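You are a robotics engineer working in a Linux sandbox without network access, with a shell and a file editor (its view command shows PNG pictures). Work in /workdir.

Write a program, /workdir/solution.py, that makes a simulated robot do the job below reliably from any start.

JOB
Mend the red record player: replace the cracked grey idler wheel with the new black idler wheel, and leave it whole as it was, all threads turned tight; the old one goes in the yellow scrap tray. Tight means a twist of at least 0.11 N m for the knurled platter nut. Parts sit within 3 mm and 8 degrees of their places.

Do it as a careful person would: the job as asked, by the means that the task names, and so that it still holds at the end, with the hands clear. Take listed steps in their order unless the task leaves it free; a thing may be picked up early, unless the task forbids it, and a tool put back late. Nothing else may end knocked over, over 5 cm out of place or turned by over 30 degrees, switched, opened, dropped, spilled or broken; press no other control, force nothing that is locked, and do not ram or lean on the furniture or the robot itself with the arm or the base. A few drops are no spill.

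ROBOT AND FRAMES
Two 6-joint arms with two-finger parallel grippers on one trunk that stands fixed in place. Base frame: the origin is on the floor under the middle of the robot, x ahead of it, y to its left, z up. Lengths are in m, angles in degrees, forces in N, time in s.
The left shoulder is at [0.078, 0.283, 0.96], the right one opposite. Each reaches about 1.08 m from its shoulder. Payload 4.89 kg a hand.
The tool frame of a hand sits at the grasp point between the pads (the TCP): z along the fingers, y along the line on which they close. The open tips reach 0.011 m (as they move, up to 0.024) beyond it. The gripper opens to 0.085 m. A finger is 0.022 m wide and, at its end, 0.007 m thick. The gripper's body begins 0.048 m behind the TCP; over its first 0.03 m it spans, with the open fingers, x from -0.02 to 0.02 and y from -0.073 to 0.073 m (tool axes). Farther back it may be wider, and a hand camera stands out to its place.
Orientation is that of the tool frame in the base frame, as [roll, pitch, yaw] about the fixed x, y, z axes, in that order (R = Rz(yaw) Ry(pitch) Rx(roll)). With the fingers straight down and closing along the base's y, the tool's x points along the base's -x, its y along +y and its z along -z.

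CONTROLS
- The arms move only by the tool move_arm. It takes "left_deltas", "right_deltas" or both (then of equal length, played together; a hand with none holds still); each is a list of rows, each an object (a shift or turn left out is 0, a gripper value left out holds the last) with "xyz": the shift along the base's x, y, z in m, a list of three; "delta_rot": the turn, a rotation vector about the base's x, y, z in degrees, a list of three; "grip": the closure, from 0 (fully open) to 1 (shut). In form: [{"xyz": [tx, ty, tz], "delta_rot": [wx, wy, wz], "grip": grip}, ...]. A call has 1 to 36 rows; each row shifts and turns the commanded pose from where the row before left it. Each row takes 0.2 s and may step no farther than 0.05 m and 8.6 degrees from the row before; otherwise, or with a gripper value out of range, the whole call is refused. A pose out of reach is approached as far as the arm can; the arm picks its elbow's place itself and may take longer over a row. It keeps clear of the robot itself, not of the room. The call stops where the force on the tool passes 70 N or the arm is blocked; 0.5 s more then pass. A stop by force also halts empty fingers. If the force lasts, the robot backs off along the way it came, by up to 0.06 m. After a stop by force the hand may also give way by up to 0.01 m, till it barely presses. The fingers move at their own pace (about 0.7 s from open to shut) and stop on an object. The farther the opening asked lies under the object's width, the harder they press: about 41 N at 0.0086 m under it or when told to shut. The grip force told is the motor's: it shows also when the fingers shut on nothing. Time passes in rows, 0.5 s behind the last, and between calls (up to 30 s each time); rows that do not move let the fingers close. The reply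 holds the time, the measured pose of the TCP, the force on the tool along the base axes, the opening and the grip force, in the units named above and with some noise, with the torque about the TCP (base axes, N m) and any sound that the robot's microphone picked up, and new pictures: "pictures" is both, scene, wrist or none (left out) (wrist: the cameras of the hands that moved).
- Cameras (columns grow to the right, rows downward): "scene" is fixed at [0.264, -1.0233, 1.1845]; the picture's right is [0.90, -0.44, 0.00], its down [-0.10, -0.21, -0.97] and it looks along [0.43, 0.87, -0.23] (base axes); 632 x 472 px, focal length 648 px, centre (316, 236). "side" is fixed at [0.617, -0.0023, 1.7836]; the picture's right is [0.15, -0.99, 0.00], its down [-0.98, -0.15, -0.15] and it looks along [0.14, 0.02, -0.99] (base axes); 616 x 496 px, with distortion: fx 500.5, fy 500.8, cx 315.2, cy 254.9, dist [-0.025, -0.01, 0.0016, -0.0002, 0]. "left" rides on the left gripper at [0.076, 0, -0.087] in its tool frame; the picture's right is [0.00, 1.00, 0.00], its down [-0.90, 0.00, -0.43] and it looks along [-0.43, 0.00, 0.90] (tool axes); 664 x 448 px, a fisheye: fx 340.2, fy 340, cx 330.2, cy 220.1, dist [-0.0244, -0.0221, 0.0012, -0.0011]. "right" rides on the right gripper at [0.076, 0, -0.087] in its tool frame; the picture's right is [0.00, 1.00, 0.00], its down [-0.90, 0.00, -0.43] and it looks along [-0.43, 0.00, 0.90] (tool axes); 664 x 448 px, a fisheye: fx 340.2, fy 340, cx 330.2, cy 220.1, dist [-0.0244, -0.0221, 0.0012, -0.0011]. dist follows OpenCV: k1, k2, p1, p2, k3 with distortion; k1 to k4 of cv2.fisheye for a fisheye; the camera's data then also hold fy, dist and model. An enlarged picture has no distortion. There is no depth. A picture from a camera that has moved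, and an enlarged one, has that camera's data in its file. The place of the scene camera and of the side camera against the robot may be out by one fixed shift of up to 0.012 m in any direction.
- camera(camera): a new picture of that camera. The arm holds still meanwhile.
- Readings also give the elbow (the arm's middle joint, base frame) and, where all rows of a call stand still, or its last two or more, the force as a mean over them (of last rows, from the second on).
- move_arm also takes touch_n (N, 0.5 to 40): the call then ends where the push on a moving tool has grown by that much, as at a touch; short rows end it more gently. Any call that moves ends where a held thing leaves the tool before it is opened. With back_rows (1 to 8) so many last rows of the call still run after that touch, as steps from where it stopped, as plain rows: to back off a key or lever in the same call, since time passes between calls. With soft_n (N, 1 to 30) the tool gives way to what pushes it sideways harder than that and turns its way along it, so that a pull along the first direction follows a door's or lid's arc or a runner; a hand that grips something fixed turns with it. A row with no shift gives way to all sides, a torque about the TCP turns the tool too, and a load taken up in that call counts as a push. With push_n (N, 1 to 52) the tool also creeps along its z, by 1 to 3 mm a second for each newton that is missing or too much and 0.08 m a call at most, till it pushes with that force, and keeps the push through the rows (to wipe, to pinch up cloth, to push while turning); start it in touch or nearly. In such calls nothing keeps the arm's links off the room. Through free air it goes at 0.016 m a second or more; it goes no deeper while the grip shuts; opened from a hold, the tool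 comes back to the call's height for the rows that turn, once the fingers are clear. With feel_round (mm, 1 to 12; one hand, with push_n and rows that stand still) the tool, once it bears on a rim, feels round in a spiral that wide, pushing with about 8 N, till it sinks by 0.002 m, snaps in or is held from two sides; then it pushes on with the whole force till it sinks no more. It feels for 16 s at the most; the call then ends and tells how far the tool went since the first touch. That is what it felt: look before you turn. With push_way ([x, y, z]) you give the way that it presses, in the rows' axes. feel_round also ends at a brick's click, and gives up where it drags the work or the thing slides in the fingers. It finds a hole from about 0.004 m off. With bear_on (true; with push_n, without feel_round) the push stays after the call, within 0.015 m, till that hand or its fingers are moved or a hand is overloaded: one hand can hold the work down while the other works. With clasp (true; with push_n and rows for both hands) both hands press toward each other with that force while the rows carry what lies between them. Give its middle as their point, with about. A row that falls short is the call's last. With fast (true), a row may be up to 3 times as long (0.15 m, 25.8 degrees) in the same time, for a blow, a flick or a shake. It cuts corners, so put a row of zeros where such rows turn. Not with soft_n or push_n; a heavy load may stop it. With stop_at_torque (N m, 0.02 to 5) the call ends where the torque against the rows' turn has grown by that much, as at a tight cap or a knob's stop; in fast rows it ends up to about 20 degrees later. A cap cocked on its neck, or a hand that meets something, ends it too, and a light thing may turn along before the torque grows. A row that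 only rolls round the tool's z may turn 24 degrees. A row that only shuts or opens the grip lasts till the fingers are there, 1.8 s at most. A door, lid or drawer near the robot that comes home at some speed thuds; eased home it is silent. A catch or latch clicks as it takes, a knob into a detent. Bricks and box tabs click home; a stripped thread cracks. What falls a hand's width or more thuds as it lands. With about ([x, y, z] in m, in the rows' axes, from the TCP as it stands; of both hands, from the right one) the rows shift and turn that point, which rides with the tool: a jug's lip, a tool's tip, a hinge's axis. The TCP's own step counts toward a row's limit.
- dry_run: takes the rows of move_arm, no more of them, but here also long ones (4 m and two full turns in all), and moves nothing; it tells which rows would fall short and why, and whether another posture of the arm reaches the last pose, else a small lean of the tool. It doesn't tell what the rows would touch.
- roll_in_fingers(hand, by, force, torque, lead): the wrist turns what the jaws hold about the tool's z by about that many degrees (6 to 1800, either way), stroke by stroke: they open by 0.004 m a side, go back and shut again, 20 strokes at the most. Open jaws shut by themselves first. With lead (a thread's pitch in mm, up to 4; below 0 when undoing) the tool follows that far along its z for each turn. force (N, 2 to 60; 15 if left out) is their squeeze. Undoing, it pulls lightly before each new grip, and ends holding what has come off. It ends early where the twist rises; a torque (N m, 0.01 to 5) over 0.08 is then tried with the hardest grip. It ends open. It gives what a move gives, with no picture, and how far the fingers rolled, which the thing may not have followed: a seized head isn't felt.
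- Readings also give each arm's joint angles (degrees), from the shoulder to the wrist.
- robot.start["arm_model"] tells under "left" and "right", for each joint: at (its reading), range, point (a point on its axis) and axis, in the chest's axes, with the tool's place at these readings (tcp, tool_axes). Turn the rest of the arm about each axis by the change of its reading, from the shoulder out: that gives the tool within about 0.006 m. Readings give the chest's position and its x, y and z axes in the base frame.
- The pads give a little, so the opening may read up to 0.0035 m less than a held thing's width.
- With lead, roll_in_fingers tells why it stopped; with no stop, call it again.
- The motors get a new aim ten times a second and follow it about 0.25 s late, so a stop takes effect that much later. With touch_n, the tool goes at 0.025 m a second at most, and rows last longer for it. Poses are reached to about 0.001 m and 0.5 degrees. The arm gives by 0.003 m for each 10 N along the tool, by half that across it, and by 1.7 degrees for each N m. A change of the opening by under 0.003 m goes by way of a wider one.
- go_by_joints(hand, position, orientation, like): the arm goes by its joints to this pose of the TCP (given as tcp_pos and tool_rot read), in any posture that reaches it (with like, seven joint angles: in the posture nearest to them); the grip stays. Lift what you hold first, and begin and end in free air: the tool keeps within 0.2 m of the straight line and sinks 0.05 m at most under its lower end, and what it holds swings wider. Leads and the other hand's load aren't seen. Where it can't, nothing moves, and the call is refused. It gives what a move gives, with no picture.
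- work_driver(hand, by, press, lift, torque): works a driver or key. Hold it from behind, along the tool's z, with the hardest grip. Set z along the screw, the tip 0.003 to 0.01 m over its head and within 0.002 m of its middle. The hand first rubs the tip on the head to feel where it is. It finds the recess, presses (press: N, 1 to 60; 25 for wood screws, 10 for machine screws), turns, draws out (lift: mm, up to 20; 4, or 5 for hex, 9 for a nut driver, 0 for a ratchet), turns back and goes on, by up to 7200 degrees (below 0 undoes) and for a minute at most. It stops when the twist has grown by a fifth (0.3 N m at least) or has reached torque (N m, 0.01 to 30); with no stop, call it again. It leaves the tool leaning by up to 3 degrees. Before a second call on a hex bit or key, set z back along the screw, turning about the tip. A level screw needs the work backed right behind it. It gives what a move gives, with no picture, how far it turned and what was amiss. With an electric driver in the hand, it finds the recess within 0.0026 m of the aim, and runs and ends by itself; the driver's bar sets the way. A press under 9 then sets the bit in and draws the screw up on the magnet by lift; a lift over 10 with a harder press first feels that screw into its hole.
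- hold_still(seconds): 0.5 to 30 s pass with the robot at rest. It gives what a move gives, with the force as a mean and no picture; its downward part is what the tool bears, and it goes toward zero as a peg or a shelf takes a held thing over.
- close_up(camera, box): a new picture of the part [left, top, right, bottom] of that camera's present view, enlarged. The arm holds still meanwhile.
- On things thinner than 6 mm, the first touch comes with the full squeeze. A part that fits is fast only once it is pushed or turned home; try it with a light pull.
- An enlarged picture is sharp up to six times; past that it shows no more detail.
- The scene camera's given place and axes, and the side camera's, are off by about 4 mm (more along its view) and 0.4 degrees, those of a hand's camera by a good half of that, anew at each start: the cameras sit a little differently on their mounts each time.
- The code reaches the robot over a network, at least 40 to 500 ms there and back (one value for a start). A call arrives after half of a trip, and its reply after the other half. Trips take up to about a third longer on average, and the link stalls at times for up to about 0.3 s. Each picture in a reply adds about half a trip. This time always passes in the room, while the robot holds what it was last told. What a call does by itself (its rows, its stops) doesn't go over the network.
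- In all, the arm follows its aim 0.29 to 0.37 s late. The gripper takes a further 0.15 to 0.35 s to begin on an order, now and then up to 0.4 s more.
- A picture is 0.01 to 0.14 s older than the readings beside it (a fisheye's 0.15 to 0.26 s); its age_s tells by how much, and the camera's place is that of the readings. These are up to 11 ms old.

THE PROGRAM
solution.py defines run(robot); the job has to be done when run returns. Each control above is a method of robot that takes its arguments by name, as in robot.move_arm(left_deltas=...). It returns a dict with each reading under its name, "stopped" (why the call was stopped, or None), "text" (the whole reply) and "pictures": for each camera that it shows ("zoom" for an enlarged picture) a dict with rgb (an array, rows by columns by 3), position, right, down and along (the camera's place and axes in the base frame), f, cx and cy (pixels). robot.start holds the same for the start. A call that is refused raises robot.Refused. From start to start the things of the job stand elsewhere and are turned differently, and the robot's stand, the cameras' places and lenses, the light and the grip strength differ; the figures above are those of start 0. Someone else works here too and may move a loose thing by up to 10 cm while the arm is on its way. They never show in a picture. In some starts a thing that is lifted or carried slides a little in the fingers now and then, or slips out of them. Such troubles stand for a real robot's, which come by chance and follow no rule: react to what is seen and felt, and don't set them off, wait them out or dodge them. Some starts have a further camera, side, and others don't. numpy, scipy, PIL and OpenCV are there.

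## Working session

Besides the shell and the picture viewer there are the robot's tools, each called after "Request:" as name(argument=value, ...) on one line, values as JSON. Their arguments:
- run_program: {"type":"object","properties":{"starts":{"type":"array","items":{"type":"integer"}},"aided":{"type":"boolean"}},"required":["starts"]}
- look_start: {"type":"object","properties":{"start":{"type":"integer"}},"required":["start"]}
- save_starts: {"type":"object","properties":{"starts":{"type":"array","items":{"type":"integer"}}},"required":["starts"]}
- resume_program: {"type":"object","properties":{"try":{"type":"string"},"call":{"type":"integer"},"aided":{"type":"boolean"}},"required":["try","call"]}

Start 0 reads:
t: 0.0
left_tcp_pos: [0.5561, 0.3501, 1.0376]
left_tool_rot: [-180.0, 0.0, 180.0]
left_contact_force: [-0.1, 0.6, 0.9]
left_wrist_torque: [0.0, 0.02, 0.02]
left_finger_gap: 0.0851
left_grasp_force: 0.0
left_joint angles: [-7.5, 0.6, 0.0, 104.9, 105.6, 90.0, -7.5]
left_elbow: [0.0667, 0.4108, 1.3858]
right_tcp_pos: [0.5333, -0.1726, 1.0378]
right_tool_rot: [180.0, 0.0, 180.0]
right_contact_force: [-0.2, 0.2, -0.2]
right_wrist_torque: [0.0, -0.02, -0.01]
right_finger_gap: 0.0852
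right_grasp_force: 0.0
right_joint angles: [13.1, 5.3, 0.0, 100.0, 105.3, 90.0, 13.1]
right_elbow: [0.0978, -0.4027, 1.3841]
chest position: [0.0, -0.0, 0.9602]
chest axes: [[1.0, -0.0002, 0.0], [0.0002, 1.0, 0.0], [0.0, 0.0, 1.0]]
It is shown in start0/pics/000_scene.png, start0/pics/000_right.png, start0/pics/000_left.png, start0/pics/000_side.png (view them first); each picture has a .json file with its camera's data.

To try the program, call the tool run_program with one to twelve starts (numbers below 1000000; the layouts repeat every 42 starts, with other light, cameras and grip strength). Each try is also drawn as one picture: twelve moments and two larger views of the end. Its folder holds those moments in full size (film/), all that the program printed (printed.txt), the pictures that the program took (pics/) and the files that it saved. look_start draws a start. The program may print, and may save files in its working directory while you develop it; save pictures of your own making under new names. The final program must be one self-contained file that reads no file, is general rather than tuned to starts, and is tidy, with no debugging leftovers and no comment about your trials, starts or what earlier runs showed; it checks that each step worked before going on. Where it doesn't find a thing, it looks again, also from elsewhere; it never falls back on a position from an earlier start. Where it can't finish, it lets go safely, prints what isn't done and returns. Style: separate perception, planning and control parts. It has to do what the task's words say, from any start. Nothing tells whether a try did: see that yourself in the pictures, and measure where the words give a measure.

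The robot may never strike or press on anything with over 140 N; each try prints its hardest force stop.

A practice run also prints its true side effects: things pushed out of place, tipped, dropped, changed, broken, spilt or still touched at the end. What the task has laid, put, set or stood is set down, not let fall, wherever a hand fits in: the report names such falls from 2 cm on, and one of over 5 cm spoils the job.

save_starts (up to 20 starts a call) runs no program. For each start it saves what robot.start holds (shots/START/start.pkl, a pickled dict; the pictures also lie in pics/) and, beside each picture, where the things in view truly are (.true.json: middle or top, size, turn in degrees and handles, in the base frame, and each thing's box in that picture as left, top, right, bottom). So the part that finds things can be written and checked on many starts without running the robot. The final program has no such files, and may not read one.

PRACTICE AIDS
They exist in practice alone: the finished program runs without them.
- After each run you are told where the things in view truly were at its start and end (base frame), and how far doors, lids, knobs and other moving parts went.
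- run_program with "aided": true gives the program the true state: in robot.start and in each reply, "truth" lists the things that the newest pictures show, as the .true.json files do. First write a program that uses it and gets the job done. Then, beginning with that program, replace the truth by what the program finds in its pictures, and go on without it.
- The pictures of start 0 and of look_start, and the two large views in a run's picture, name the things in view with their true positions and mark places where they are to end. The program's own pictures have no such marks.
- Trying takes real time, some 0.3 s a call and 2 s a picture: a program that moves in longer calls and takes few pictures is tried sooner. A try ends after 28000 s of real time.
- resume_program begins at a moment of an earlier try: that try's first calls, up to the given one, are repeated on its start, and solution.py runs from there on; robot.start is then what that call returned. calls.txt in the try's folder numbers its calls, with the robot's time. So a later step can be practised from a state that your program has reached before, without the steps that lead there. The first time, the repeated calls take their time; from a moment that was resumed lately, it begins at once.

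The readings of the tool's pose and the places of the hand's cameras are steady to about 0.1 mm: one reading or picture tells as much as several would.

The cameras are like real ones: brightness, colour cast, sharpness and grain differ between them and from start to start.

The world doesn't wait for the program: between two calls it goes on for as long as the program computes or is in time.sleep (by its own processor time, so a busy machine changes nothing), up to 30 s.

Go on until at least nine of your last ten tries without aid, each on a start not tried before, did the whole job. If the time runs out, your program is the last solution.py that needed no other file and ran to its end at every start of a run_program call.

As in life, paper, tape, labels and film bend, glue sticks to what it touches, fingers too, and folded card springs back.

```bash
cd /workdir; ls -laR . | head -50; cat start0/pics/*.json; nproc; python3 -V; pip list 2>/dev/null
```

```text
.:
total 16
drwxr-xr-x  4 agent agent 4096 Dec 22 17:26 .
drwxr-xr-x 22 root  root  4096 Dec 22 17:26 ..
drwxr-xr-x  2 agent agent 4096 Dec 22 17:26 pics
drwxr-xr-x  3 agent agent 4096 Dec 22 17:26 start0

./pics:
total 8
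drwxr-xr-x 2 agent agent 4096 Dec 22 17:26 .
drwxr-xr-x 4 agent agent 4096 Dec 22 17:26 ..

./start0:
total 12
drwxr-xr-x 3 agent agent 4096 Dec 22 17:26 .
drwxr-xr-x 4 agent agent 4096 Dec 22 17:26 ..
drwxr-xr-x 2 agent agent 4096 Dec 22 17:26 pics

./start0/pics:
total 1608
drwxr-xr-x 2 agent agent   4096 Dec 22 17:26 .
drwxr-xr-x 3 agent agent   4096 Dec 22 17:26 ..
-rw-r--r-- 1 agent agent    270 Jan  1  1970 000_left.json
-rw-r--r-- 1 agent agent 410889 Jan  1  1970 000_left.png
-rw-r--r-- 1 agent agent    274 Jan  1  1970 000_right.json
-rw-r--r-- 1 agent agent 367144 Jan  1  1970 000_right.png
-rw-r--r-- 1 agent agent    196 Jan  1  1970 000_scene.json
-rw-r--r-- 1 agent agent 436377 Jan  1  1970 000_scene.png
-rw-r--r-- 1 agent agent    274 Jan  1  1970 000_side.json
-rw-r--r-- 1 agent agent 397314 Jan  1  1970 000_side.png
{"position": [0.479, 0.3495, 1.1242], "right": [-0.0016, 1.0, 0.0005], "down": [0.9033, 0.0012, 0.429], "along": [0.429, 0.0012, -0.9033], "f": 340.2, "cx": 330.2, "cy": 220.1, "fy": 340.0, "dist": [-0.0244, -0.0221, 0.0012, -0.0011], "model": "fisheye", "age_s": 0.221}{"position": [0.4581, -0.1728, 1.1249], "right": [-0.0013, 1.0, 0.0007], "down": [0.9031, 0.0009, 0.4294], "along": [0.4294, 0.0012, -0.9031], "f": 340.2, "cx": 330.2, "cy": 220.1, "fy": 340.0, "dist": [-0.0244, -0.0221, 0.0012, -0.0011], "model": "fisheye", "age_s": 0.235}{"position": [0.264, -1.0233, 1.1845], "right": [0.8974, -0.4411, 0.0], "down": [-0.1018, -0.207, -0.973], "along": [0.4292, 0.8732, -0.2307], "f": 648.4, "cx": 316.0, "cy": 236.0, "age_s": 0.109}{"position": [0.617, -0.0023, 1.7836], "right": [0.149, -0.9888, 0.0], "down": [-0.9782, -0.1474, -0.1464], "along": [0.1447, 0.0218, -0.9892], "f": 500.5, "cx": 315.2, "cy": 254.9, "fy": 500.8, "dist": [-0.025, -0.01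, 0.0016, -0.0002, 0], "model": "radial", "age_s": 0.065}2
Python 3.13.15
```

View /workdir/start0/pics/000_scene.png

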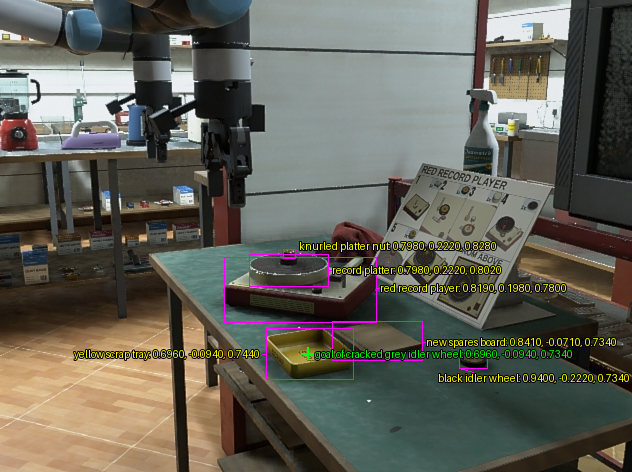

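View /workdir/start0/pics/000_right.png

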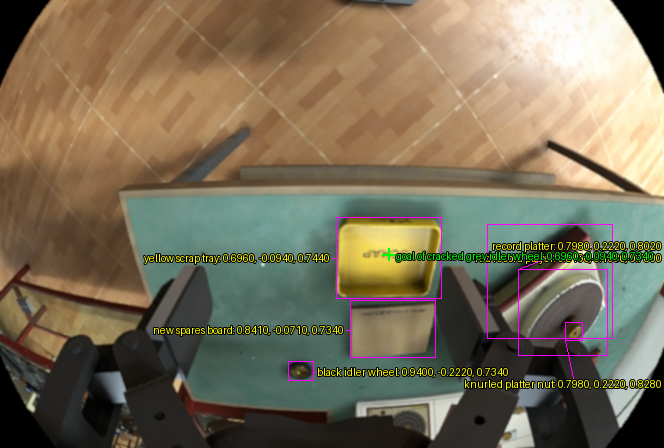

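View /workdir/start0/pics/000_left.png

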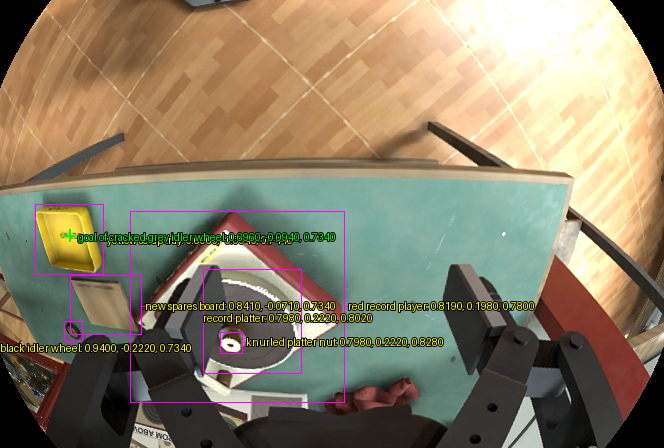

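View /workdir/start0/pics/000_side.png

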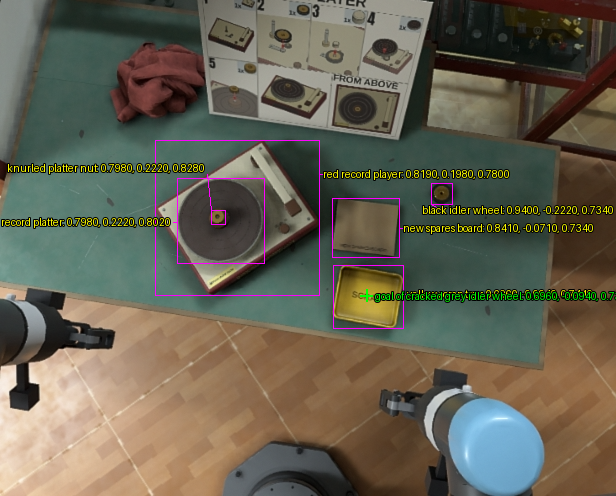

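Request:
save_starts(starts=[0,1,2,3,4,5,6,7,8,9,10,11,12,13,14,15,16,17,18,19])

```text
shots/0: start.pkl, pics/000_scene.true.json, pics/000_right.true.json, pics/000_left.true.json, pics/000_side.true.json
shots/1: start.pkl, pics/000_scene.true.json, pics/000_right.true.json, pics/000_left.true.json, pics/000_side.true.json
shots/2: start.pkl, pics/000_scene.true.json, pics/000_right.true.json, pics/000_left.true.json, pics/000_side.true.json
shots/3: start.pkl, pics/000_scene.true.json, pics/000_right.true.json, pics/000_left.true.json, pics/000_side.true.json
shots/4: start.pkl, pics/000_scene.true.json, pics/000_right.true.json, pics/000_left.true.json, pics/000_side.true.json
shots/5: start.pkl, pics/000_scene.true.json, pics/000_right.true.json, pics/000_left.true.json, pics/000_side.true.json
shots/6: start.pkl, pics/000_scene.true.json, pics/000_right.true.json, pics/000_left.true.json, pics/000_side.true.json
shots/7: start.pkl, pics/000_scene.true.json, pics/000_right.true.json, pics/000_left.true.json, pics/000_side.true.json
shots/8: start.pkl, pics/000_scene.true.json, pics/000_right.true.json, pics/000_left.true.json, pics/000_side.true.json
shots/9: start.pkl, pics/000_scene.true.json, pics/000_right.true.json, pics/000_left.true.json, pics/000_side.true.json
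shots/10: start.pkl, pics/000_scene.true.json, pics/000_right.true.json, pics/000_left.true.json, pics/000_side.true.json
shots/11: start.pkl, pics/000_scene.true.json, pics/000_right.true.json, pics/000_left.true.json, pics/000_side.true.json
shots/12: start.pkl, pics/000_scene.true.json, pics/000_right.true.json, pics/000_left.true.json, pics/000_side.true.json
shots/13: start.pkl, pics/000_scene.true.json, pics/000_right.true.json, pics/000_left.true.json, pics/000_side.true.json
shots/14: start.pkl, pics/000_scene.true.json, pics/000_right.true.json, pics/000_left.true.json, pics/000_side.true.json
shots/15: start.pkl, pics/000_scene.true.json, pics/000_right.true.json, pics/000_left.true.json, pics/000_side.true.json
shots/16: start.pkl, pics/000_scene.true.json, pics/000_right.true.json, pics/000_left.true.json, pics/000_side.true.json
shots/17: start.pkl, pics/000_scene.true.json, pics/000_right.true.json, pics/000_left.true.json, pics/000_side.true.json
shots/18: start.pkl, pics/000_scene.true.json, pics/000_right.true.json, pics/000_left.true.json, pics/000_side.true.json
shots/19: start.pkl, pics/000_scene.true.json, pics/000_right.true.json, pics/000_left.true.json, pics/000_side.true.json
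```

```bash
cd /workdir; ls -R shots | head -40; cat shots/0/pics/*.true.json | head -150; python3 -c "
import pickle
d=pickle.load(open('shots/0/start.pkl','rb'))
for k,v in d.items():
    if k!='pictures': print(k,':',v)
for k,v in d['pictures'].items(): print(k,{a:(b if a!='rgb' else b.shape) for a,b in v.items()})
"; python3 -c "import cv2,scipy,numpy;print(cv2.__version__,scipy.__version__,numpy.__version__)"
```

```text
shots:
0
1
10
11
12
13
14
15
16
17
18
19
2
3
4
5
6
7
8
9

shots/0:
pics
start.pkl

shots/0/pics:
000_left.json
000_left.png
000_left.true.json
000_right.json
000_right.png
000_right.true.json
000_scene.json
000_scene.png
000_scene.true.json
000_side.json
000_side.png
000_side.true.json

{"time_s": 0.0, "things": [{"name": "red record player", "centre": [0.819, 0.198, 0.78], "size": [0.27, 0.216, 0.1], "yaw": -48.0, "tilt": 0, "foot_top_z": [0.73, 0.83], "box": [130, 211, 344, 402]}, {"name": "black idler wheel", "centre": [0.94, -0.222, 0.734], "size": [0.044, 0.044, 0.009], "yaw": -83.0, "tilt": 0, "foot_top_z": [0.73, 0.739], "box": [64, 321, 82, 341]}, {"name": "record platter", "centre": [0.798, 0.222, 0.802], "size": [0.17, 0.17, 0.037], "yaw": -48.0, "tilt": 0, "foot_top_z": [0.784, 0.821], "box": [203, 269, 301, 373]}, {"name": "knurled platter nut", "centre": [0.798, 0.222, 0.828], "size": [0.026, 0.025, 0.013], "yaw": -48.0, "tilt": 0, "foot_top_z": [0.822, 0.835], "box": [220, 332, 242, 353]}, {"name": "player scrap", "top": [0.696, -0.094, 0.734], "size": [0.124, 0.104], "yaw": -92.0}, {"name": "yellow scrap tray", "centre": [0.696, -0.094, 0.744], "size": [0.13, 0.11, 0.028], "yaw": -92.0, "tilt": 0, "foot_top_z": [0.73, 0.758], "box": [35, 204, 103, 274]}, {"name": "new spares board", "centre": [0.841, -0.071, 0.734], "size": [0.13, 0.11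, 0.009], "yaw": -88.0, "tilt": 0, "foot_top_z": [0.73, 0.739], "box": [70, 275, 141, 334]}]}{"time_s": 0.0, "things": [{"name": "red record player", "centre": [0.819, 0.198, 0.78], "size": [0.27, 0.216, 0.1], "yaw": -48.0, "tilt": 0, "foot_top_z": [0.73, 0.83], "box": [487, 224, 612, 338]}, {"name": "black idler wheel", "centre": [0.94, -0.222, 0.734], "size": [0.044, 0.044, 0.009], "yaw": -83.0, "tilt": 0, "foot_top_z": [0.73, 0.739], "box": [288, 361, 313, 380]}, {"name": "record platter", "centre": [0.798, 0.222, 0.802], "size": [0.17, 0.17, 0.037], "yaw": -48.0, "tilt": 0, "foot_top_z": [0.784, 0.821], "box": [518, 269, 607, 355]}, {"name": "knurled platter nut", "centre": [0.798, 0.222, 0.828], "size": [0.026, 0.025, 0.013], "yaw": -48.0, "tilt": 0, "foot_top_z": [0.822, 0.835], "box": [565, 322, 582, 340]}, {"name": "player scrap", "top": [0.696, -0.094, 0.734], "size": [0.124, 0.104], "yaw": -92.0}, {"name": "yellow scrap tray", "centre": [0.696, -0.094, 0.744], "size": [0.13, 0.11, 0.028], "yaw": -92.0, "tilt": 0, "foot_top_z": [0.73, 0.758], "box": [336, 217, 441, 298]}, {"name": "new spares board", "centre": [0.841, -0.071, 0.734], "size": [0.13, 0.11, 0.009], "yaw": -88.0, "tilt": 0, "foot_top_z": [0.73, 0.739], "box": [350, 300, 435, 357]}]}{"time_s": 0.0, "things": [{"name": "red record player", "centre": [0.819, 0.198, 0.78], "size": [0.27, 0.216, 0.1], "yaw": -48.0, "tilt": 0, "foot_top_z": [0.73, 0.83], "box": [224, 257, 376, 322]}, {"name": "black idler wheel", "centre": [0.94, -0.222, 0.734], "size": [0.044, 0.044, 0.009], "yaw": -83.0, "tilt": 0, "foot_top_z": [0.73, 0.739], "box": [459, 353, 487, 368]}, {"name": "record platter", "centre": [0.798, 0.222, 0.802], "size": [0.17, 0.17, 0.037], "yaw": -48.0, "tilt": 0, "foot_top_z": [0.784, 0.821], "box":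 [249, 254, 328, 286]}, {"name": "knurled platter nut", "centre": [0.798, 0.222, 0.828], "size": [0.026, 0.025, 0.013], "yaw": -48.0, "tilt": 0, "foot_top_z": [0.822, 0.835], "box": [283, 249, 295, 258]}, {"name": "player scrap", "top": [0.696, -0.094, 0.734], "size": [0.124, 0.104], "yaw": -92.0}, {"name": "yellow scrap tray", "centre": [0.696, -0.094, 0.744], "size": [0.13, 0.11, 0.028], "yaw": -92.0, "tilt": 0, "foot_top_z": [0.73, 0.758], "box": [266, 328, 353, 379]}, {"name": "new spares board", "centre": [0.841, -0.071, 0.734], "size": [0.13, 0.11, 0.009], "yaw": -88.0, "tilt": 0, "foot_top_z": [0.73, 0.739], "box": [332, 321, 422, 360]}]}{"time_s": 0.0, "things": [{"name": "red record player", "centre": [0.819, 0.198, 0.78], "size": [0.27, 0.216, 0.1], "yaw": -48.0, "tilt": 0, "foot_top_z": [0.73, 0.83], "box": [155, 140, 319, 295]}, {"name": "black idler wheel", "centre": [0.94, -0.222, 0.734], "size": [0.044, 0.044, 0.009], "yaw": -83.0, "tilt": 0, "foot_top_z": [0.73, 0.739], "box": [431, 183, 452, 204]}, {"name": "record platter", "centre": [0.798, 0.222, 0.802], "size": [0.17, 0.17, 0.037], "yaw": -48.0, "tilt": 0, "foot_top_z": [0.784, 0.821], "box": [177, 178, 264, 263]}, {"name": "knurled platter nut", "centre": [0.798, 0.222, 0.828], "size": [0.026, 0.025, 0.013], "yaw": -48.0, "tilt": 0, "foot_top_z": [0.822, 0.835], "box": [211, 210, 225, 224]}, {"name": "player scrap", "top": [0.696, -0.094, 0.734], "size": [0.124, 0.104], "yaw": -92.0}, {"name": "yellow scrap tray", "centre": [0.696, -0.094, 0.744], "size": [0.13, 0.11, 0.028], "yaw": -92.0, "tilt": 0, "foot_top_z": [0.73, 0.758], "box": [333, 265, 403, 328]}, {"name": "new spares board", "centre": [0.841, -0.071, 0.734], "size": [0.13, 0.11, 0.009], "yaw": -88.0, "tilt": 0, "foot_top_z": [0.73, 0.739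], "box": [332, 198, 399, 257]}]}stopped : None
text : t: 0.0
left_tcp_pos: [0.5561, 0.3501, 1.0376]
left_tool_rot: [-180.0, 0.0, 180.0]
left_contact_force: [-0.1, 0.6, 0.9]
left_wrist_torque: [0.0, 0.02, 0.02]
left_finger_gap: 0.0851
left_grasp_force: 0.0
left_joint angles: [-7.5, 0.6, 0.0, 104.9, 105.6, 90.0, -7.5]
left_elbow: [0.0667, 0.4108, 1.3858]
right_tcp_pos: [0.5333, -0.1726, 1.0378]
right_tool_rot: [180.0, 0.0, 180.0]
right_contact_force: [-0.2, 0.2, -0.2]
right_wrist_torque: [0.0, -0.02, -0.01]
right_finger_gap: 0.0852
right_grasp_force: 0.0
right_joint angles: [13.1, 5.3, 0.0, 100.0, 105.3, 90.0, 13.1]
right_elbow: [0.0978, -0.4027, 1.3841]
chest position: [0.0, -0.0, 0.9602]
chest axes: [[1.0, -0.0002, 0.0], [0.0002, 1.0, 0.0], [0.0, 0.0, 1.0]]
t : 0.0
left_tcp_pos : [0.5561, 0.3501, 1.0376]
left_tool_rot : [-180.0, 0.0, 180.0]
left_contact_force : [-0.1, 0.6, 0.9]
left_wrist_torque : [0.0, 0.02, 0.02]
left_finger_gap : 0.0851
left_grasp_force : 0.0
left_joint angles : [-7.5, 0.6, 0.0, 104.9, 105.6, 90.0, -7.5]
left_elbow : [0.0667, 0.4108, 1.3858]
right_tcp_pos : [0.5333, -0.1726, 1.0378]
right_tool_rot : [180.0, 0.0, 180.0]
right_contact_force : [-0.2, 0.2, -0.2]
right_wrist_torque : [0.0, -0.02, -0.01]
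right_finger_gap : 0.0852
right_grasp_force : 0.0
right_joint angles : [13.1, 5.3, 0.0, 100.0, 105.3, 90.0, 13.1]
right_elbow : [0.0978, -0.4027, 1.3841]
chest position : [0.0, -0.0, 0.9602]
chest axes : [[1.0, -0.0002, 0.0], [0.0002, 1.0, 0.0], [0.0, 0.0, 1.0]]
arm_model : {'left': {'at': [-7.52, 0.64, 0.0, 104.95, 105.6, 90.0, -7.53], 'range': [[-170.0, 170.0], [-95.0, 112.0], [0.0, 0.0], [2.0, 164.0], [-66.0, 273.0], [-170.0, 170.0], [-175.0, 175.0]], 'point': [[0.06, 0.42, 0.0], [0.0781, 0.2832, 0.0], [0.0781, 0.2832, 0.0], [0.0657, 0.4137, 0.425], [0.44, 0.4631, 0.3196], [0.4566, 0.3372, 0.3196], [0.5558, 0.3503, 0.2196]], 'axis': [[0.0, 0.0, -1.0], [-0.1308, 0.9914, 0.0], [0.0, 0.0, 0.0], [-0.1308, 0.9914, 0.0], [0.1308, -0.9914, 0.0], [0.9914, 0.1308, 0.0001], [-0.0001, 0.0, 1.0]], 'slides': [False, False, False, False, False, False, False], 'tcp': [0.5558, 0.3503, 0.0776], 'tool_axes': [[-1.0, 0.0002, -0.0001], [0.0002, 1.0, 0.0], [0.0001, 0.0, -1.0]]}, 'right': {'at': [13.08, 5.26, 0.0, 100.04, 105.32, 89.98, 13.1], 'range': [[-170.0, 170.0], [-95.0, 112.0], [0.0, 0.0], [2.0, 164.0], [-66.0, 273.0], [-170.0, 170.0], [-175.0, 175.0]], 'point': [[0.06, -0.42, 0.0], [0.0288, -0.2856, 0.0], [0.0288, -0.2856, 0.0], [0.0963, -0.4044, 0.4232], [0.4646, -0.3188, 0.3198], [0.4359, -0.1951, 0.3198], [0.5333, -0.1724, 0.2198]], 'axis': [[0.0, 0.0, 1.0], [-0.2263, 0.974, 0.0], [0.0, 0.0, 0.0], [-0.2263, 0.974, 0.0], [0.2263, -0.974, 0.0], [-0.974, -0.2263, -0.0003], [0.0003, 0.0004, -1.0]], 'slides': [False, False, False, False, False, False, False], 'tcp': [0.5334, -0.1724, 0.0778], 'tool_axes': [[-1.0, 0.0004, -0.0003], [0.0004, 1.0, 0.0004], [0.0003, 0.0004, -1.0]]}}
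scene {'position': array([ 0.264 , -1.0233,  1.1845]), 'right': array([ 0.8974, -0.4411,  0.    ]), 'down': array([-0.1018, -0.207 , -0.973 ]), 'along': array([ 0.4292,  0.8732, -0.2307]), 'f': 648.4, 'cx': 316.0, 'cy': 236.0, 'age_s': 0.109, 'rgb': (472, 632, 3)}
right {'position': array([ 0.4581, -0.1728,  1.1249]), 'right': array([-1.3e-03,  1.0e+00,  7.0e-04]), 'down': array([9.031e-01, 9.000e-04, 4.294e-01]), 'along': array([ 0.4294,  0.0012, -0.9031]), 'f': 340.2, 'cx': 330.2, 'cy': 220.1, 'fy': 340.0, 'dist': array([-0.0244, -0.0221,  0.0012, -0.0011]), 'model': 'fisheye', 'age_s': 0.235, 'rgb': (448, 664, 3)}
left {'position': array([0.479 , 0.3495, 1.1242]), 'right': array([-1.6e-03,  1.0e+00,  5.0e-04]), 'down': array([0.9033, 0.0012, 0.429 ]), 'along': array([ 0.429 ,  0.0012, -0.9033]), 'f': 340.2, 'cx': 330.2, 'cy': 220.1, 'fy': 340.0, 'dist': array([-0.0244, -0.0221,  0.0012, -0.0011]), 'model': 'fisheye', 'age_s': 0.221, 'rgb': (448, 664, 3)}
side {'position': array([ 0.617 , -0.0023,  1.7836]), 'right': array([ 0.149 , -0.9888,  0.    ]), 'down': array([-0.9782, -0.1474, -0.1464]), 'along': array([ 0.1447,  0.0218, -0.9892]), 'f': 500.5, 'cx': 315.2, 'cy': 254.9, 'fy': 500.8, 'dist': array([-0.025 , -0.01  ,  0.0016, -0.0002,  0.    ]), 'model': 'radial', 'age_s': 0.065, 'rgb': (496, 616, 3)}
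4.12.0 1.16.1 2.3.5
```

```bash
cd /workdir; cat > truth.py <<'E'
import json,glob,pickle,sys
import numpy as np
def truth(s):
    T={}
    for f in glob.glob(f'/workdir/shots/{s}/pics/*.true.json'):
        for t in json.load(open(f))['things']: T[t['name']]=t
    return T
def start(s): return pickle.load(open(f'/workdir/shots/{s}/start.pkl','rb'))
if __name__=='__main__':
  for s in sys.argv[1:]:
    d=start(s);print(s,list(d['pictures']),d['left_tcp_pos'],d['right_tcp_pos'],d['chest position'])
    for n,t in truth(s).items():
        if n!='player scrap': print('    ',n,t.get('centre',t.get('top')),t['size'],t['yaw'],t.get('foot_top_z'))
E
python3 truth.py 1 2 3 4 5 6 7 8 9 10 11
python3 -c "
import cv2,numpy as np
for cam in ['scene']:
  ims=[cv2.resize(cv2.imread(f'shots/{s}/pics/000_{cam}.png'),(480,360)) for s in range(16)]
  cv2.imwrite(f'm_{cam}.png',np.vstack([np.hstack(ims[i*4:i*4+4]) for i in range(4)]))
"
```

```text
1 ['scene', 'right', 'left', 'side'] [0.4911, 0.27, 1.1026] [0.5421, -0.142, 1.1192] [0.0, -0.0, 0.9599]
     red record player [0.843, 0.26, 0.78] [0.27, 0.216, 0.1] -122.0 [0.73, 0.83]
     black idler wheel [1.005, -0.012, 0.743] [0.044, 0.044, 0.009] 112.0 [0.739, 0.748]
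     record platter [0.86, 0.287, 0.802] [0.17, 0.17, 0.037] -122.0 [0.784, 0.821]
     knurled platter nut [0.86, 0.287, 0.828] [0.026, 0.025, 0.013] -122.0 [0.822, 0.835]
2 ['scene', 'right', 'left', 'side'] [0.6423, 0.2283, 1.0441] [0.5986, -0.2027, 1.1134] [0.0, 0.0001, 0.96]
     red record player [0.877, 0.137, 0.78] [0.27, 0.216, 0.1] -46.0 [0.73, 0.83]
     black idler wheel [0.967, -0.117, 0.734] [0.044, 0.044, 0.009] -116.0 [0.73, 0.739]
     record platter [0.855, 0.16, 0.802] [0.17, 0.17, 0.037] -46.0 [0.784, 0.821]
     knurled platter nut [0.855, 0.16, 0.828] [0.026, 0.025, 0.013] -46.0 [0.822, 0.835]
     yellow scrap tray [0.767, -0.233, 0.744] [0.13, 0.11, 0.028] -113.0 [0.73, 0.758]
3 ['scene', 'right', 'left', 'side'] [0.6621, 0.4103, 1.0946] [0.6655, -0.1874, 1.0378] [-0.0002, 0.0001, 0.9599]
     red record player [0.761, 0.161, 0.78] [0.27, 0.216, 0.1] -91.0 [0.73, 0.83]
     black idler wheel [0.931, -0.001, 0.734] [0.044, 0.044, 0.009] -121.0 [0.73, 0.739]
     record platter [0.761, 0.193, 0.802] [0.17, 0.17, 0.037] -91.0 [0.784, 0.821]
     knurled platter nut [0.761, 0.193, 0.828] [0.026, 0.025, 0.013] -91.0 [0.822, 0.835]
     yellow scrap tray [0.731, -0.072, 0.744] [0.13, 0.11, 0.028] -106.0 [0.73, 0.758]
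     new spares board [0.894, -0.146, 0.734] [0.13, 0.11, 0.009] -86.0 [0.73, 0.739]
4 ['scene', 'right', 'left', 'side'] [0.5786, 0.2077, 1.0664] [0.6767, -0.2302, 1.0421] [-0.0001, 0.0001, 0.9601]
     red record player [0.891, 0.138, 0.78] [0.27, 0.216, 0.1] -78.0 [0.73, 0.83]
     black idler wheel [0.9, -0.249, 0.743] [0.044, 0.044, 0.009] 135.0 [0.739, 0.748]
     record platter [0.885, 0.169, 0.802] [0.17, 0.17, 0.037] -78.0 [0.784, 0.821]
     knurled platter nut [0.885, 0.169, 0.828] [0.026, 0.025, 0.013] -78.0 [0.822, 0.835]
     yellow scrap tray [0.756, -0.15, 0.744] [0.13, 0.11, 0.028] -104.0 [0.73, 0.758]
     new spares board [0.951, -0.186, 0.734] [0.13, 0.11, 0.009] -91.0 [0.73, 0.739]
5 ['scene', 'right', 'left', 'side'] [0.6808, 0.3833, 1.0439] [0.5353, -0.1657, 1.0632] [-0.0003, 0.0001, 0.9599]
     red record player [0.818, 0.167, 0.78] [0.27, 0.216, 0.1] -80.0 [0.73, 0.83]
     black idler wheel [0.956, -0.163, 0.742] [0.044, 0.044, 0.009] -101.0 [0.729, 0.756]
     record platter [0.812, 0.199, 0.802] [0.17, 0.17, 0.037] -80.0 [0.784, 0.821]
     knurled platter nut [0.812, 0.199, 0.828] [0.026, 0.025, 0.013] -80.0 [0.822, 0.835]
     yellow scrap tray [0.732, -0.154, 0.744] [0.13, 0.11, 0.028] -111.0 [0.73, 0.758]
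6 ['scene', 'right', 'left', 'side'] [0.6113, 0.262, 1.0151] [0.6133, -0.2623, 1.0889] [0.0001, 0.0001, 0.96]
     red record player [0.825, 0.13, 0.78] [0.27, 0.216, 0.1] -51.0 [0.73, 0.83]
     black idler wheel [0.837, -0.239, 0.742] [0.044, 0.044, 0.009] 81.0 [0.73, 0.754]
     record platter [0.805, 0.155, 0.802] [0.17, 0.17, 0.037] -51.0 [0.784, 0.821]
     knurled platter nut [0.805, 0.155, 0.828] [0.026, 0.025, 0.013] -51.0 [0.822, 0.835]
     yellow scrap tray [0.693, -0.197, 0.744] [0.13, 0.11, 0.028] -108.0 [0.73, 0.758]
7 ['scene', 'right', 'left', 'side'] [0.6636, 0.4602, 1.0454] [0.6001, -0.1267, 1.0249] [-0.0, 0.0002, 0.9598]
     red record player [0.851, 0.225, 0.78] [0.27, 0.216, 0.1] -110.0 [0.73, 0.83]
     black idler wheel [0.901, -0.147, 0.743] [0.044, 0.044, 0.009] 121.0 [0.739, 0.748]
     record platter [0.862, 0.255, 0.802] [0.17, 0.17, 0.037] -110.0 [0.784, 0.821]
     knurled platter nut [0.862, 0.255, 0.828] [0.026, 0.025, 0.013] -110.0 [0.822, 0.835]
     yellow scrap tray [0.749, -0.105, 0.744] [0.13, 0.11, 0.028] -108.0 [0.73, 0.758]
8 ['scene', 'right', 'left', 'side'] [0.5718, 0.299, 1.0458] [0.5883, -0.2749, 1.04] [-0.0001, 0.0, 0.96]
     red record player [0.839, 0.129, 0.78] [0.27, 0.216, 0.1] -54.0 [0.73, 0.83]
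     black idler wheel [0.917, -0.126, 0.743] [0.044, 0.044, 0.009] -112.0 [0.739, 0.748]
     record platter [0.82, 0.155, 0.802] [0.17, 0.17, 0.037] -54.0 [0.784, 0.821]
     knurled platter nut [0.82, 0.155, 0.828] [0.026, 0.025, 0.013] -54.0 [0.822, 0.835]
     yellow scrap tray [0.75, -0.155, 0.744] [0.13, 0.11, 0.028] -102.0 [0.73, 0.758]
9 ['scene', 'right', 'left', 'side'] [0.5478, 0.261, 1.0191] [0.5283, -0.1872, 1.1007] [-0.0, -0.0, 0.9598]
     red record player [0.809, 0.158, 0.78] [0.27, 0.216, 0.1] -124.0 [0.73, 0.83]
     black idler wheel [0.855, -0.193, 0.743] [0.044, 0.044, 0.009] -100.0 [0.739, 0.748]
     record platter [0.827, 0.184, 0.802] [0.17, 0.17, 0.037] -124.0 [0.784, 0.821]
     knurled platter nut [0.827, 0.184, 0.828] [0.026, 0.025, 0.013] -124.0 [0.822, 0.835]
     yellow scrap tray [0.708, -0.129, 0.744] [0.13, 0.11, 0.028] -117.0 [0.73, 0.758]
10 ['scene', 'right', 'left', 'side'] [0.5151, 0.2219, 1.0954] [0.5284, -0.187, 1.0623] [-0.0001, 0.0001, 0.9599]
     red record player [0.876, 0.135, 0.78] [0.27, 0.216, 0.1] -128.0 [0.73, 0.83]
     black idler wheel [1.015, -0.152, 0.74] [0.044, 0.044, 0.009] -88.0 [0.729, 0.75]
     record platter [0.895, 0.161, 0.802] [0.17, 0.17, 0.037] -128.0 [0.784, 0.821]
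     knurled platter nut [0.895, 0.161, 0.828] [0.026, 0.025, 0.013] -128.0 [0.822, 0.835]
     yellow scrap tray [0.785, -0.146, 0.744] [0.13, 0.11, 0.028] -70.0 [0.73, 0.758]
11 ['scene', 'right', 'left', 'side'] [0.5603, 0.2379, 1.0843] [0.6417, -0.2159, 1.0977] [-0.0001, 0.0001, 0.9601]
     red record player [0.859, 0.159, 0.78] [0.27, 0.216, 0.1] -67.0 [0.73, 0.83]
     black idler wheel [0.934, -0.06, 0.743] [0.044, 0.044, 0.009] 40.0 [0.739, 0.748]
     record platter [0.846, 0.188, 0.802] [0.17, 0.17, 0.037] -67.0 [0.784, 0.821]
     knurled platter nut [0.846, 0.188, 0.828] [0.026, 0.025, 0.013] -67.0 [0.822, 0.835]
     yellow scrap tray [0.756, -0.144, 0.744] [0.13, 0.11, 0.028] -89.0 [0.73, 0.758]
```

View /workdir/m_scene.png

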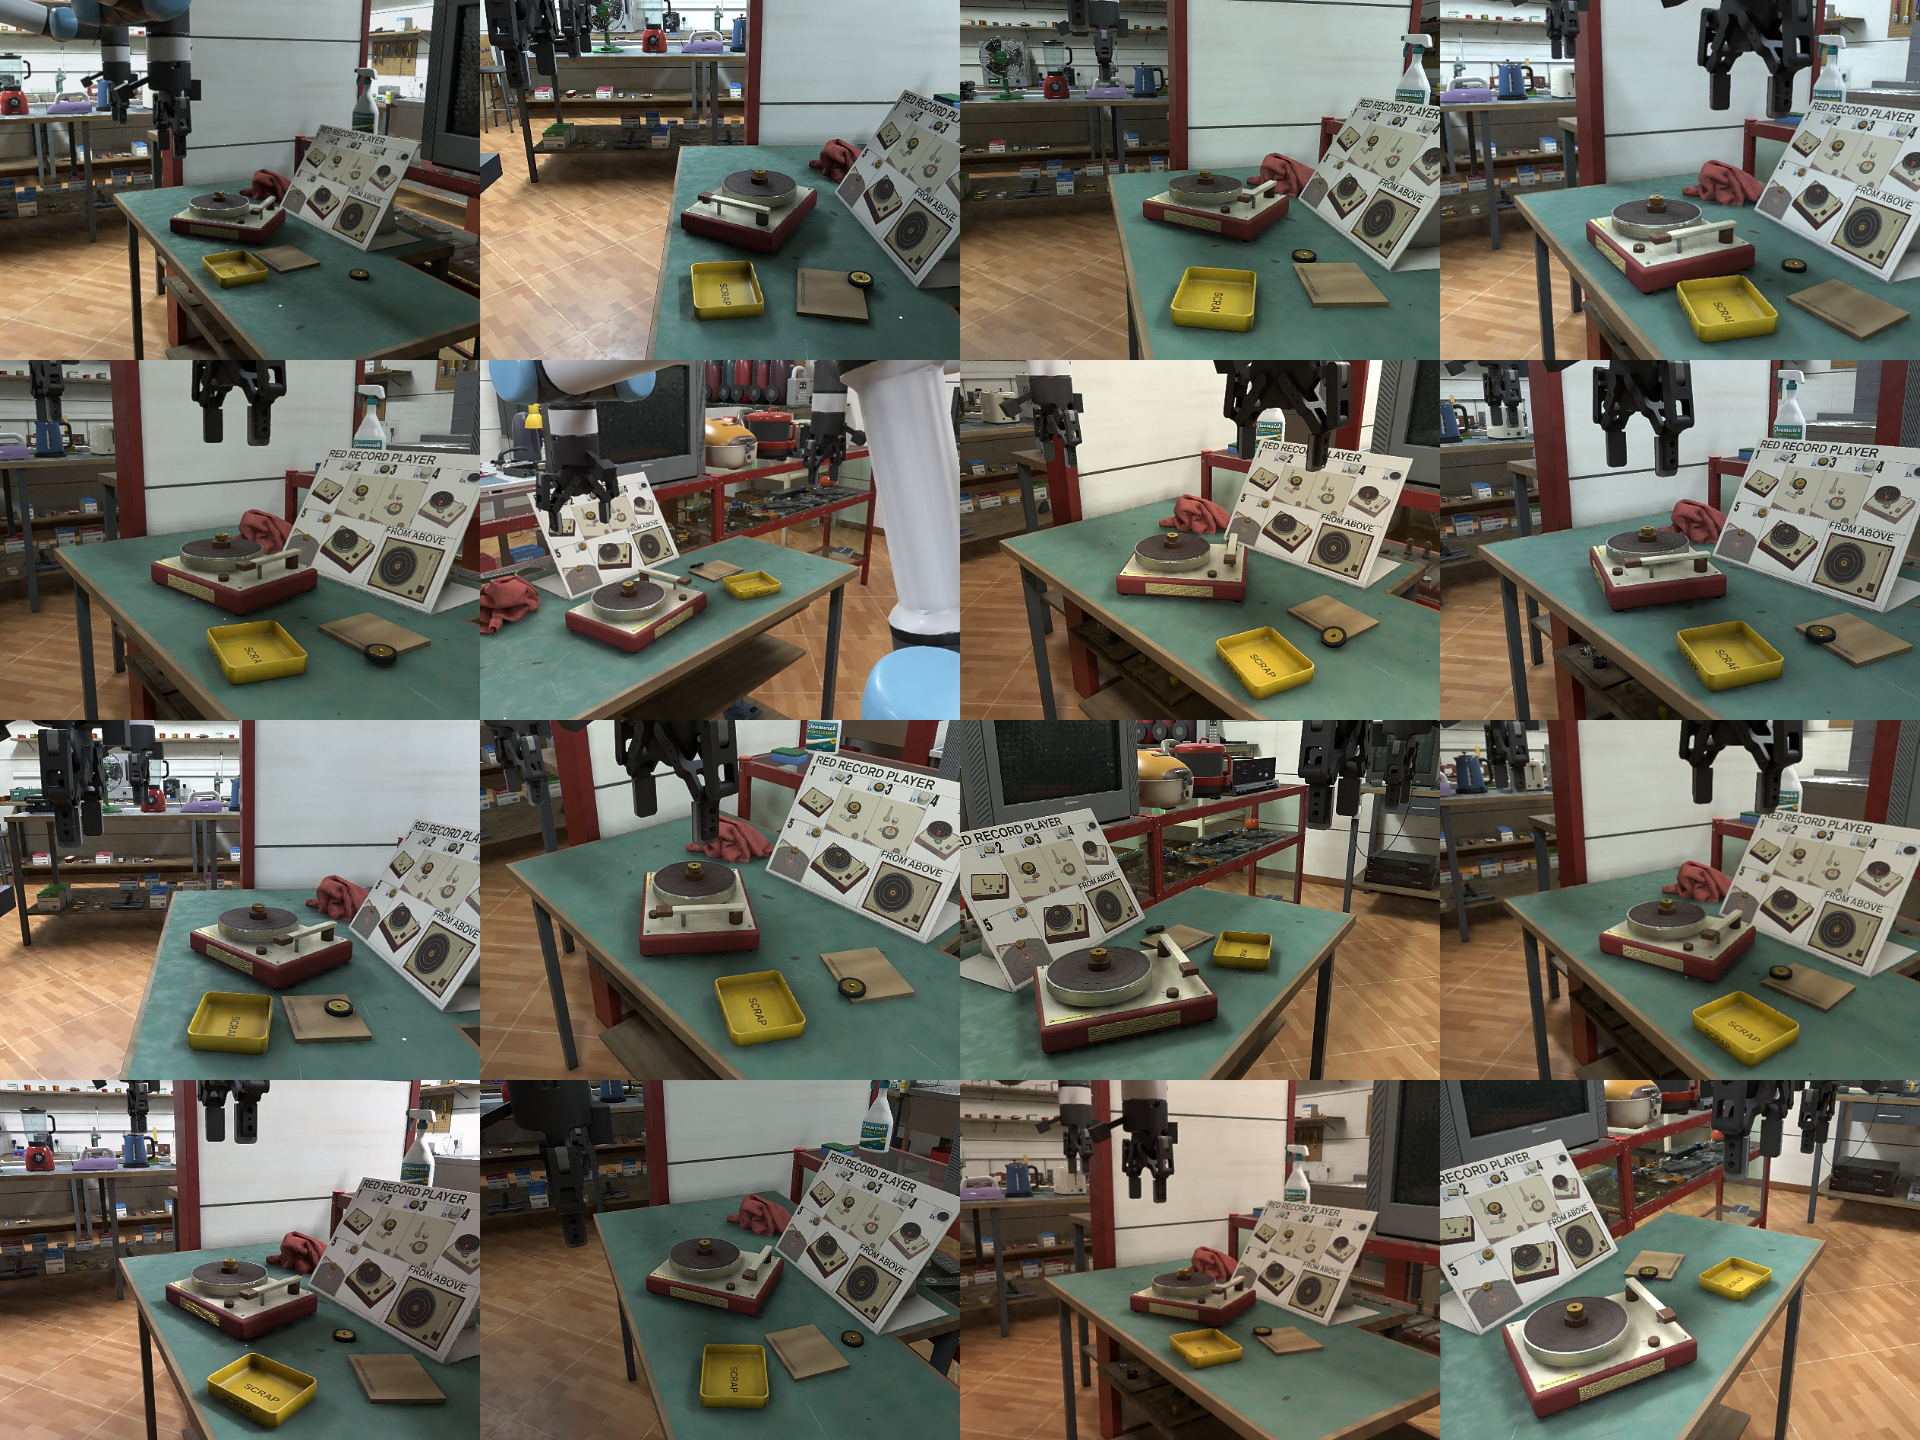

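Request:
save_starts(starts=[20,21,22,23,24,25,26,27,28,29,30,31])

```text
shots/20: start.pkl, pics/000_scene.true.json, pics/000_right.true.json, pics/000_left.true.json, pics/000_side.true.json
shots/21: start.pkl, pics/000_scene.true.json, pics/000_right.true.json, pics/000_left.true.json, pics/000_side.true.json
shots/22: start.pkl, pics/000_scene.true.json, pics/000_right.true.json, pics/000_left.true.json, pics/000_side.true.json
shots/23: start.pkl, pics/000_scene.true.json, pics/000_right.true.json, pics/000_left.true.json, pics/000_side.true.json
shots/24: start.pkl, pics/000_scene.true.json, pics/000_right.true.json, pics/000_left.true.json, pics/000_side.true.json
shots/25: start.pkl, pics/000_scene.true.json, pics/000_right.true.json, pics/000_left.true.json, pics/000_side.true.json
shots/26: start.pkl, pics/000_scene.true.json, pics/000_right.true.json, pics/000_left.true.json, pics/000_side.true.json
shots/27: start.pkl, pics/000_scene.true.json, pics/000_right.true.json, pics/000_left.true.json, pics/000_side.true.json
shots/28: start.pkl, pics/000_scene.true.json, pics/000_right.true.json, pics/000_left.true.json, pics/000_side.true.json
shots/29: start.pkl, pics/000_scene.true.json, pics/000_right.true.json, pics/000_left.true.json, pics/000_side.true.json
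shots/30: start.pkl, pics/000_scene.true.json, pics/000_right.true.json, pics/000_left.true.json, pics/000_side.true.json
shots/31: start.pkl, pics/000_scene.true.json, pics/000_right.true.json, pics/000_left.true.json, pics/000_side.true.json
```

```bash
cd /workdir; python3 - <<'E'
from truth import *
for s in range(32):
    T=truth(s); d=start(s)
    def g(n):
        t=T.get(n); return (t['centre'][:2],t['yaw']) if t else None
    w=T.get('black idler wheel')
    print(s,len(d['pictures']),'pl',g('red record player'),'nut',g('knurled platter nut')[0],'w',w and (w['centre'],w['tilt']),'tray',g('yellow scrap tray'),'b',g('new spares board'),[n for n in T if n not in truth(0)])
E
cat > solution.py <<'E'
import numpy as np
def run(robot):
    r=robot.close_up(camera='scene',box=[380,150,560,330])
    r=robot.close_up(camera='side',box=[200,0,440,140])
    r=robot.close_up(camera='side',box=[150,135,325,300])
    r=robot.close_up(camera='scene',box=[220,235,380,335])
    print(r['text']); print({k:v for k,v in r['pictures']['zoom'].items() if k!='rgb'})
    print(robot.start.get('truth'))
E
```

```text
0 4 pl ([0.819, 0.198], -48.0) nut [0.798, 0.222] w ([0.94, -0.222, 0.734], 0) tray ([0.696, -0.094], -92.0) b ([0.841, -0.071], -88.0) []
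1 4 pl ([0.843, 0.26], -122.0) nut [0.86, 0.287] w ([1.005, -0.012, 0.743], 0) tray None b None []
2 4 pl ([0.877, 0.137], -46.0) nut [0.855, 0.16] w ([0.967, -0.117, 0.734], 0) tray ([0.767, -0.233], -113.0) b None []
3 4 pl ([0.761, 0.161], -91.0) nut [0.761, 0.193] w ([0.931, -0.001, 0.734], 0) tray ([0.731, -0.072], -106.0) b ([0.894, -0.146], -86.0) []
4 4 pl ([0.891, 0.138], -78.0) nut [0.885, 0.169] w ([0.9, -0.249, 0.743], 0) tray ([0.756, -0.15], -104.0) b ([0.951, -0.186], -91.0) []
5 4 pl ([0.818, 0.167], -80.0) nut [0.812, 0.199] w ([0.956, -0.163, 0.742], 23) tray ([0.732, -0.154], -111.0) b None []
6 4 pl ([0.825, 0.13], -51.0) nut [0.805, 0.155] w ([0.837, -0.239, 0.742], 20) tray ([0.693, -0.197], -108.0) b None []
7 4 pl ([0.851, 0.225], -110.0) nut [0.862, 0.255] w ([0.901, -0.147, 0.743], 0) tray ([0.749, -0.105], -108.0) b None []
8 4 pl ([0.839, 0.129], -54.0) nut [0.82, 0.155] w ([0.917, -0.126, 0.743], 0) tray ([0.75, -0.155], -102.0) b None []
9 4 pl ([0.809, 0.158], -124.0) nut [0.827, 0.184] w ([0.855, -0.193, 0.743], 0) tray ([0.708, -0.129], -117.0) b None []
10 4 pl ([0.876, 0.135], -128.0) nut [0.895, 0.161] w ([1.015, -0.152, 0.74], 14) tray ([0.785, -0.146], -70.0) b None []
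11 4 pl ([0.859, 0.159], -67.0) nut [0.846, 0.188] w ([0.934, -0.06, 0.743], 0) tray ([0.756, -0.144], -89.0) b None []
12 4 pl ([0.797, 0.117], -72.0) nut [0.787, 0.147] w ([0.928, -0.092, 0.734], 0) tray ([0.704, -0.202], -64.0) b None []
13 4 pl ([0.829, 0.147], -44.0) nut [0.806, 0.169] w ([0.998, -0.153, 0.734], 0) tray ([0.738, -0.171], -113.0) b None []
14 4 pl ([0.841, 0.204], -62.0) nut [0.826, 0.233] w ([0.857, -0.056, 0.743], 0) tray ([0.695, -0.067], -97.0) b None []
15 4 pl ([0.871, 0.155], -121.0) nut [0.887, 0.182] w ([0.948, -0.126, 0.743], 0) tray ([0.765, -0.189], -102.0) b None []
16 4 pl ([0.841, 0.184], -119.0) nut [0.857, 0.212] w ([1.006, -0.066, 0.734], 0) tray ([0.749, -0.146], -94.0) b ([0.884, -0.142], -91.0) []
17 4 pl ([0.854, 0.136], -90.0) nut [0.854, 0.168] w ([0.94, -0.119, 0.743], 0) tray ([0.758, -0.15], -84.0) b ([0.909, -0.099], -90.0) []
18 4 pl ([0.869, 0.094], -96.0) nut [0.872, 0.126] w ([1.04, -0.162, 0.734], 0) tray ([0.772, -0.241], -102.0) b None []
19 4 pl ([0.845, 0.143], -90.0) nut [0.845, 0.175] w ([0.894, -0.159, 0.743], 0) tray ([0.779, -0.222], -81.0) b None []
20 4 pl ([0.923, 0.154], -88.0) nut [0.922, 0.186] w ([0.932, -0.186, 0.743], 0) tray ([0.788, -0.081], -95.0) b None []
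21 4 pl ([0.792, 0.322], -110.0) nut [0.803, 0.352] w ([0.858, -0.052, 0.743], 0) tray ([0.714, 0.022], -75.0) b None []
22 4 pl ([0.822, 0.179], -157.0) nut [0.852, 0.191] w ([0.89, -0.156, 0.743], 0) tray ([0.741, -0.181], -98.0) b ([0.9, -0.118], -88.0) []
23 4 pl ([0.88, 0.127], -101.0) nut [0.886, 0.158] w ([0.992, -0.092, 0.734], 0) tray ([0.779, -0.18], -67.0) b None []
24 4 pl ([0.801, 0.146], -110.0) nut [0.812, 0.176] w ([0.968, -0.152, 0.734], 0) tray ([0.698, -0.151], -79.0) b ([0.887, -0.151], -89.0) []
25 4 pl ([0.909, 0.255], -63.0) nut [0.894, 0.283] w ([0.923, -0.083, 0.743], 0) tray ([0.763, -0.073], -74.0) b None []
26 4 pl ([0.834, 0.17], -137.0) nut [0.857, 0.192] w ([0.98, -0.067, 0.734], 0) tray ([0.733, -0.121], -84.0) b None []
27 4 pl ([0.913, 0.291], -79.0) nut [0.906, 0.322] w ([1.021, -0.122, 0.743], 0) tray ([0.79, -0.038], -98.0) b None []
28 4 pl ([0.759, 0.15], -89.0) nut [0.758, 0.182] w ([0.915, -0.048, 0.734], 0) tray ([0.707, -0.168], -97.0) b ([0.888, -0.196], -120.0) []
29 4 pl ([0.79, 0.119], -86.0) nut [0.788, 0.151] w ([0.872, -0.09, 0.743], 0) tray ([0.723, -0.127], -91.0) b None []
30 4 pl ([0.848, 0.189], -109.0) nut [0.859, 0.22] w ([0.909, -0.153, 0.743], 0) tray ([0.741, -0.117], -77.0) b ([0.89, -0.114], -88.0) []
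31 4 pl ([0.831, 0.109], -92.0) nut [0.832, 0.141] w ([0.871, -0.207, 0.743], 0) tray ([0.733, -0.22], -112.0) b None []
```

Request:
run_program(starts=[0], aided=true)

```text
start 0: the program ran to its end; ended at 2 s after 4 calls; force stops 0; side effects: none; picture: runs/003_start0/film.png
truly, at the start (base frame, m): red record player middle [0.819, 0.198, 0.78], turned -48.0 degrees; black idler wheel middle [0.94, -0.222, 0.734], turned -83.0 degrees; record platter middle [0.798, 0.222, 0.802], turned -48.0 degrees; knurled platter nut middle [0.798, 0.222, 0.828], turned -48.0 degrees; player scrap top [0.696, -0.094, 0.734], turned -92.0 degrees; yellow scrap tray middle [0.696, -0.094, 0.744], turned -92.0 degrees; new spares board middle [0.841, -0.071, 0.734], turned -88.0 degrees
truly, at the end (base frame, m): red record player middle [0.819, 0.198, 0.78], turned -48.0 degrees; black idler wheel middle [0.94, -0.222, 0.734], turned -83.0 degrees; record platter middle [0.798, 0.222, 0.802], turned -48.0 degrees; knurled platter nut middle [0.798, 0.222, 0.828], turned -48.0 degrees; player scrap top [0.696, -0.094, 0.734], turned -92.0 degrees; yellow scrap tray middle [0.696, -0.094, 0.744], turned -92.0 degrees; new spares board middle [0.841, -0.071, 0.734], turned -88.0 degrees
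3.95 times; it has an f, cx and cy of its own
{'position': array([ 0.264 , -1.0233,  1.1845]), 'right': array([ 0.8974, -0.4411,  0.    ]), 'down': array([-0.1018, -0.207 , -0.973 ]), 'along': array([ 0.4292,  0.8732, -0.2307]), 'f': 2561.2, 'cx': 379.2, 'cy': 42.4, 'age_s': 0.091}
[{'name': 'red record player', 'centre': [0.819, 0.198, 0.78], 'size': [0.27, 0.216, 0.1], 'yaw': -48.0, 'tilt': 0, 'foot_top_z': [0.73, 0.83]}, {'name': 'black idler wheel', 'centre': [0.94, -0.222, 0.734], 'size': [0.044, 0.044, 0.009], 'yaw': -83.0, 'tilt': 0, 'foot_top_z': [0.73, 0.739]}, {'name': 'record platter', 'centre': [0.798, 0.222, 0.802], 'size': [0.17, 0.17, 0.037], 'yaw': -48.0, 'tilt': 0, 'foot_top_z': [0.784, 0.821]}, {'name': 'knurled platter nut', 'centre': [0.798, 0.222, 0.828], 'size': [0.026, 0.025, 0.013], 'yaw': -48.0, 'tilt': 0, 'foot_top_z': [0.822, 0.835]}, {'name': 'player scrap', 'top': [0.696, -0.094, 0.734], 'size': [0.124, 0.104], 'yaw': -92.0}, {'name': 'yellow scrap tray', 'centre': [0.696, -0.094, 0.744], 'size': [0.13, 0.11, 0.028], 'yaw': -92.0, 'tilt': 0, 'foot_top_z': [0.73, 0.758]}, {'name': 'new spares board', 'centre': [0.841, -0.071, 0.734], 'size': [0.13, 0.11, 0.009], 'yaw': -88.0, 'tilt': 0, 'foot_top_z': [0.73, 0.739]}]
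```

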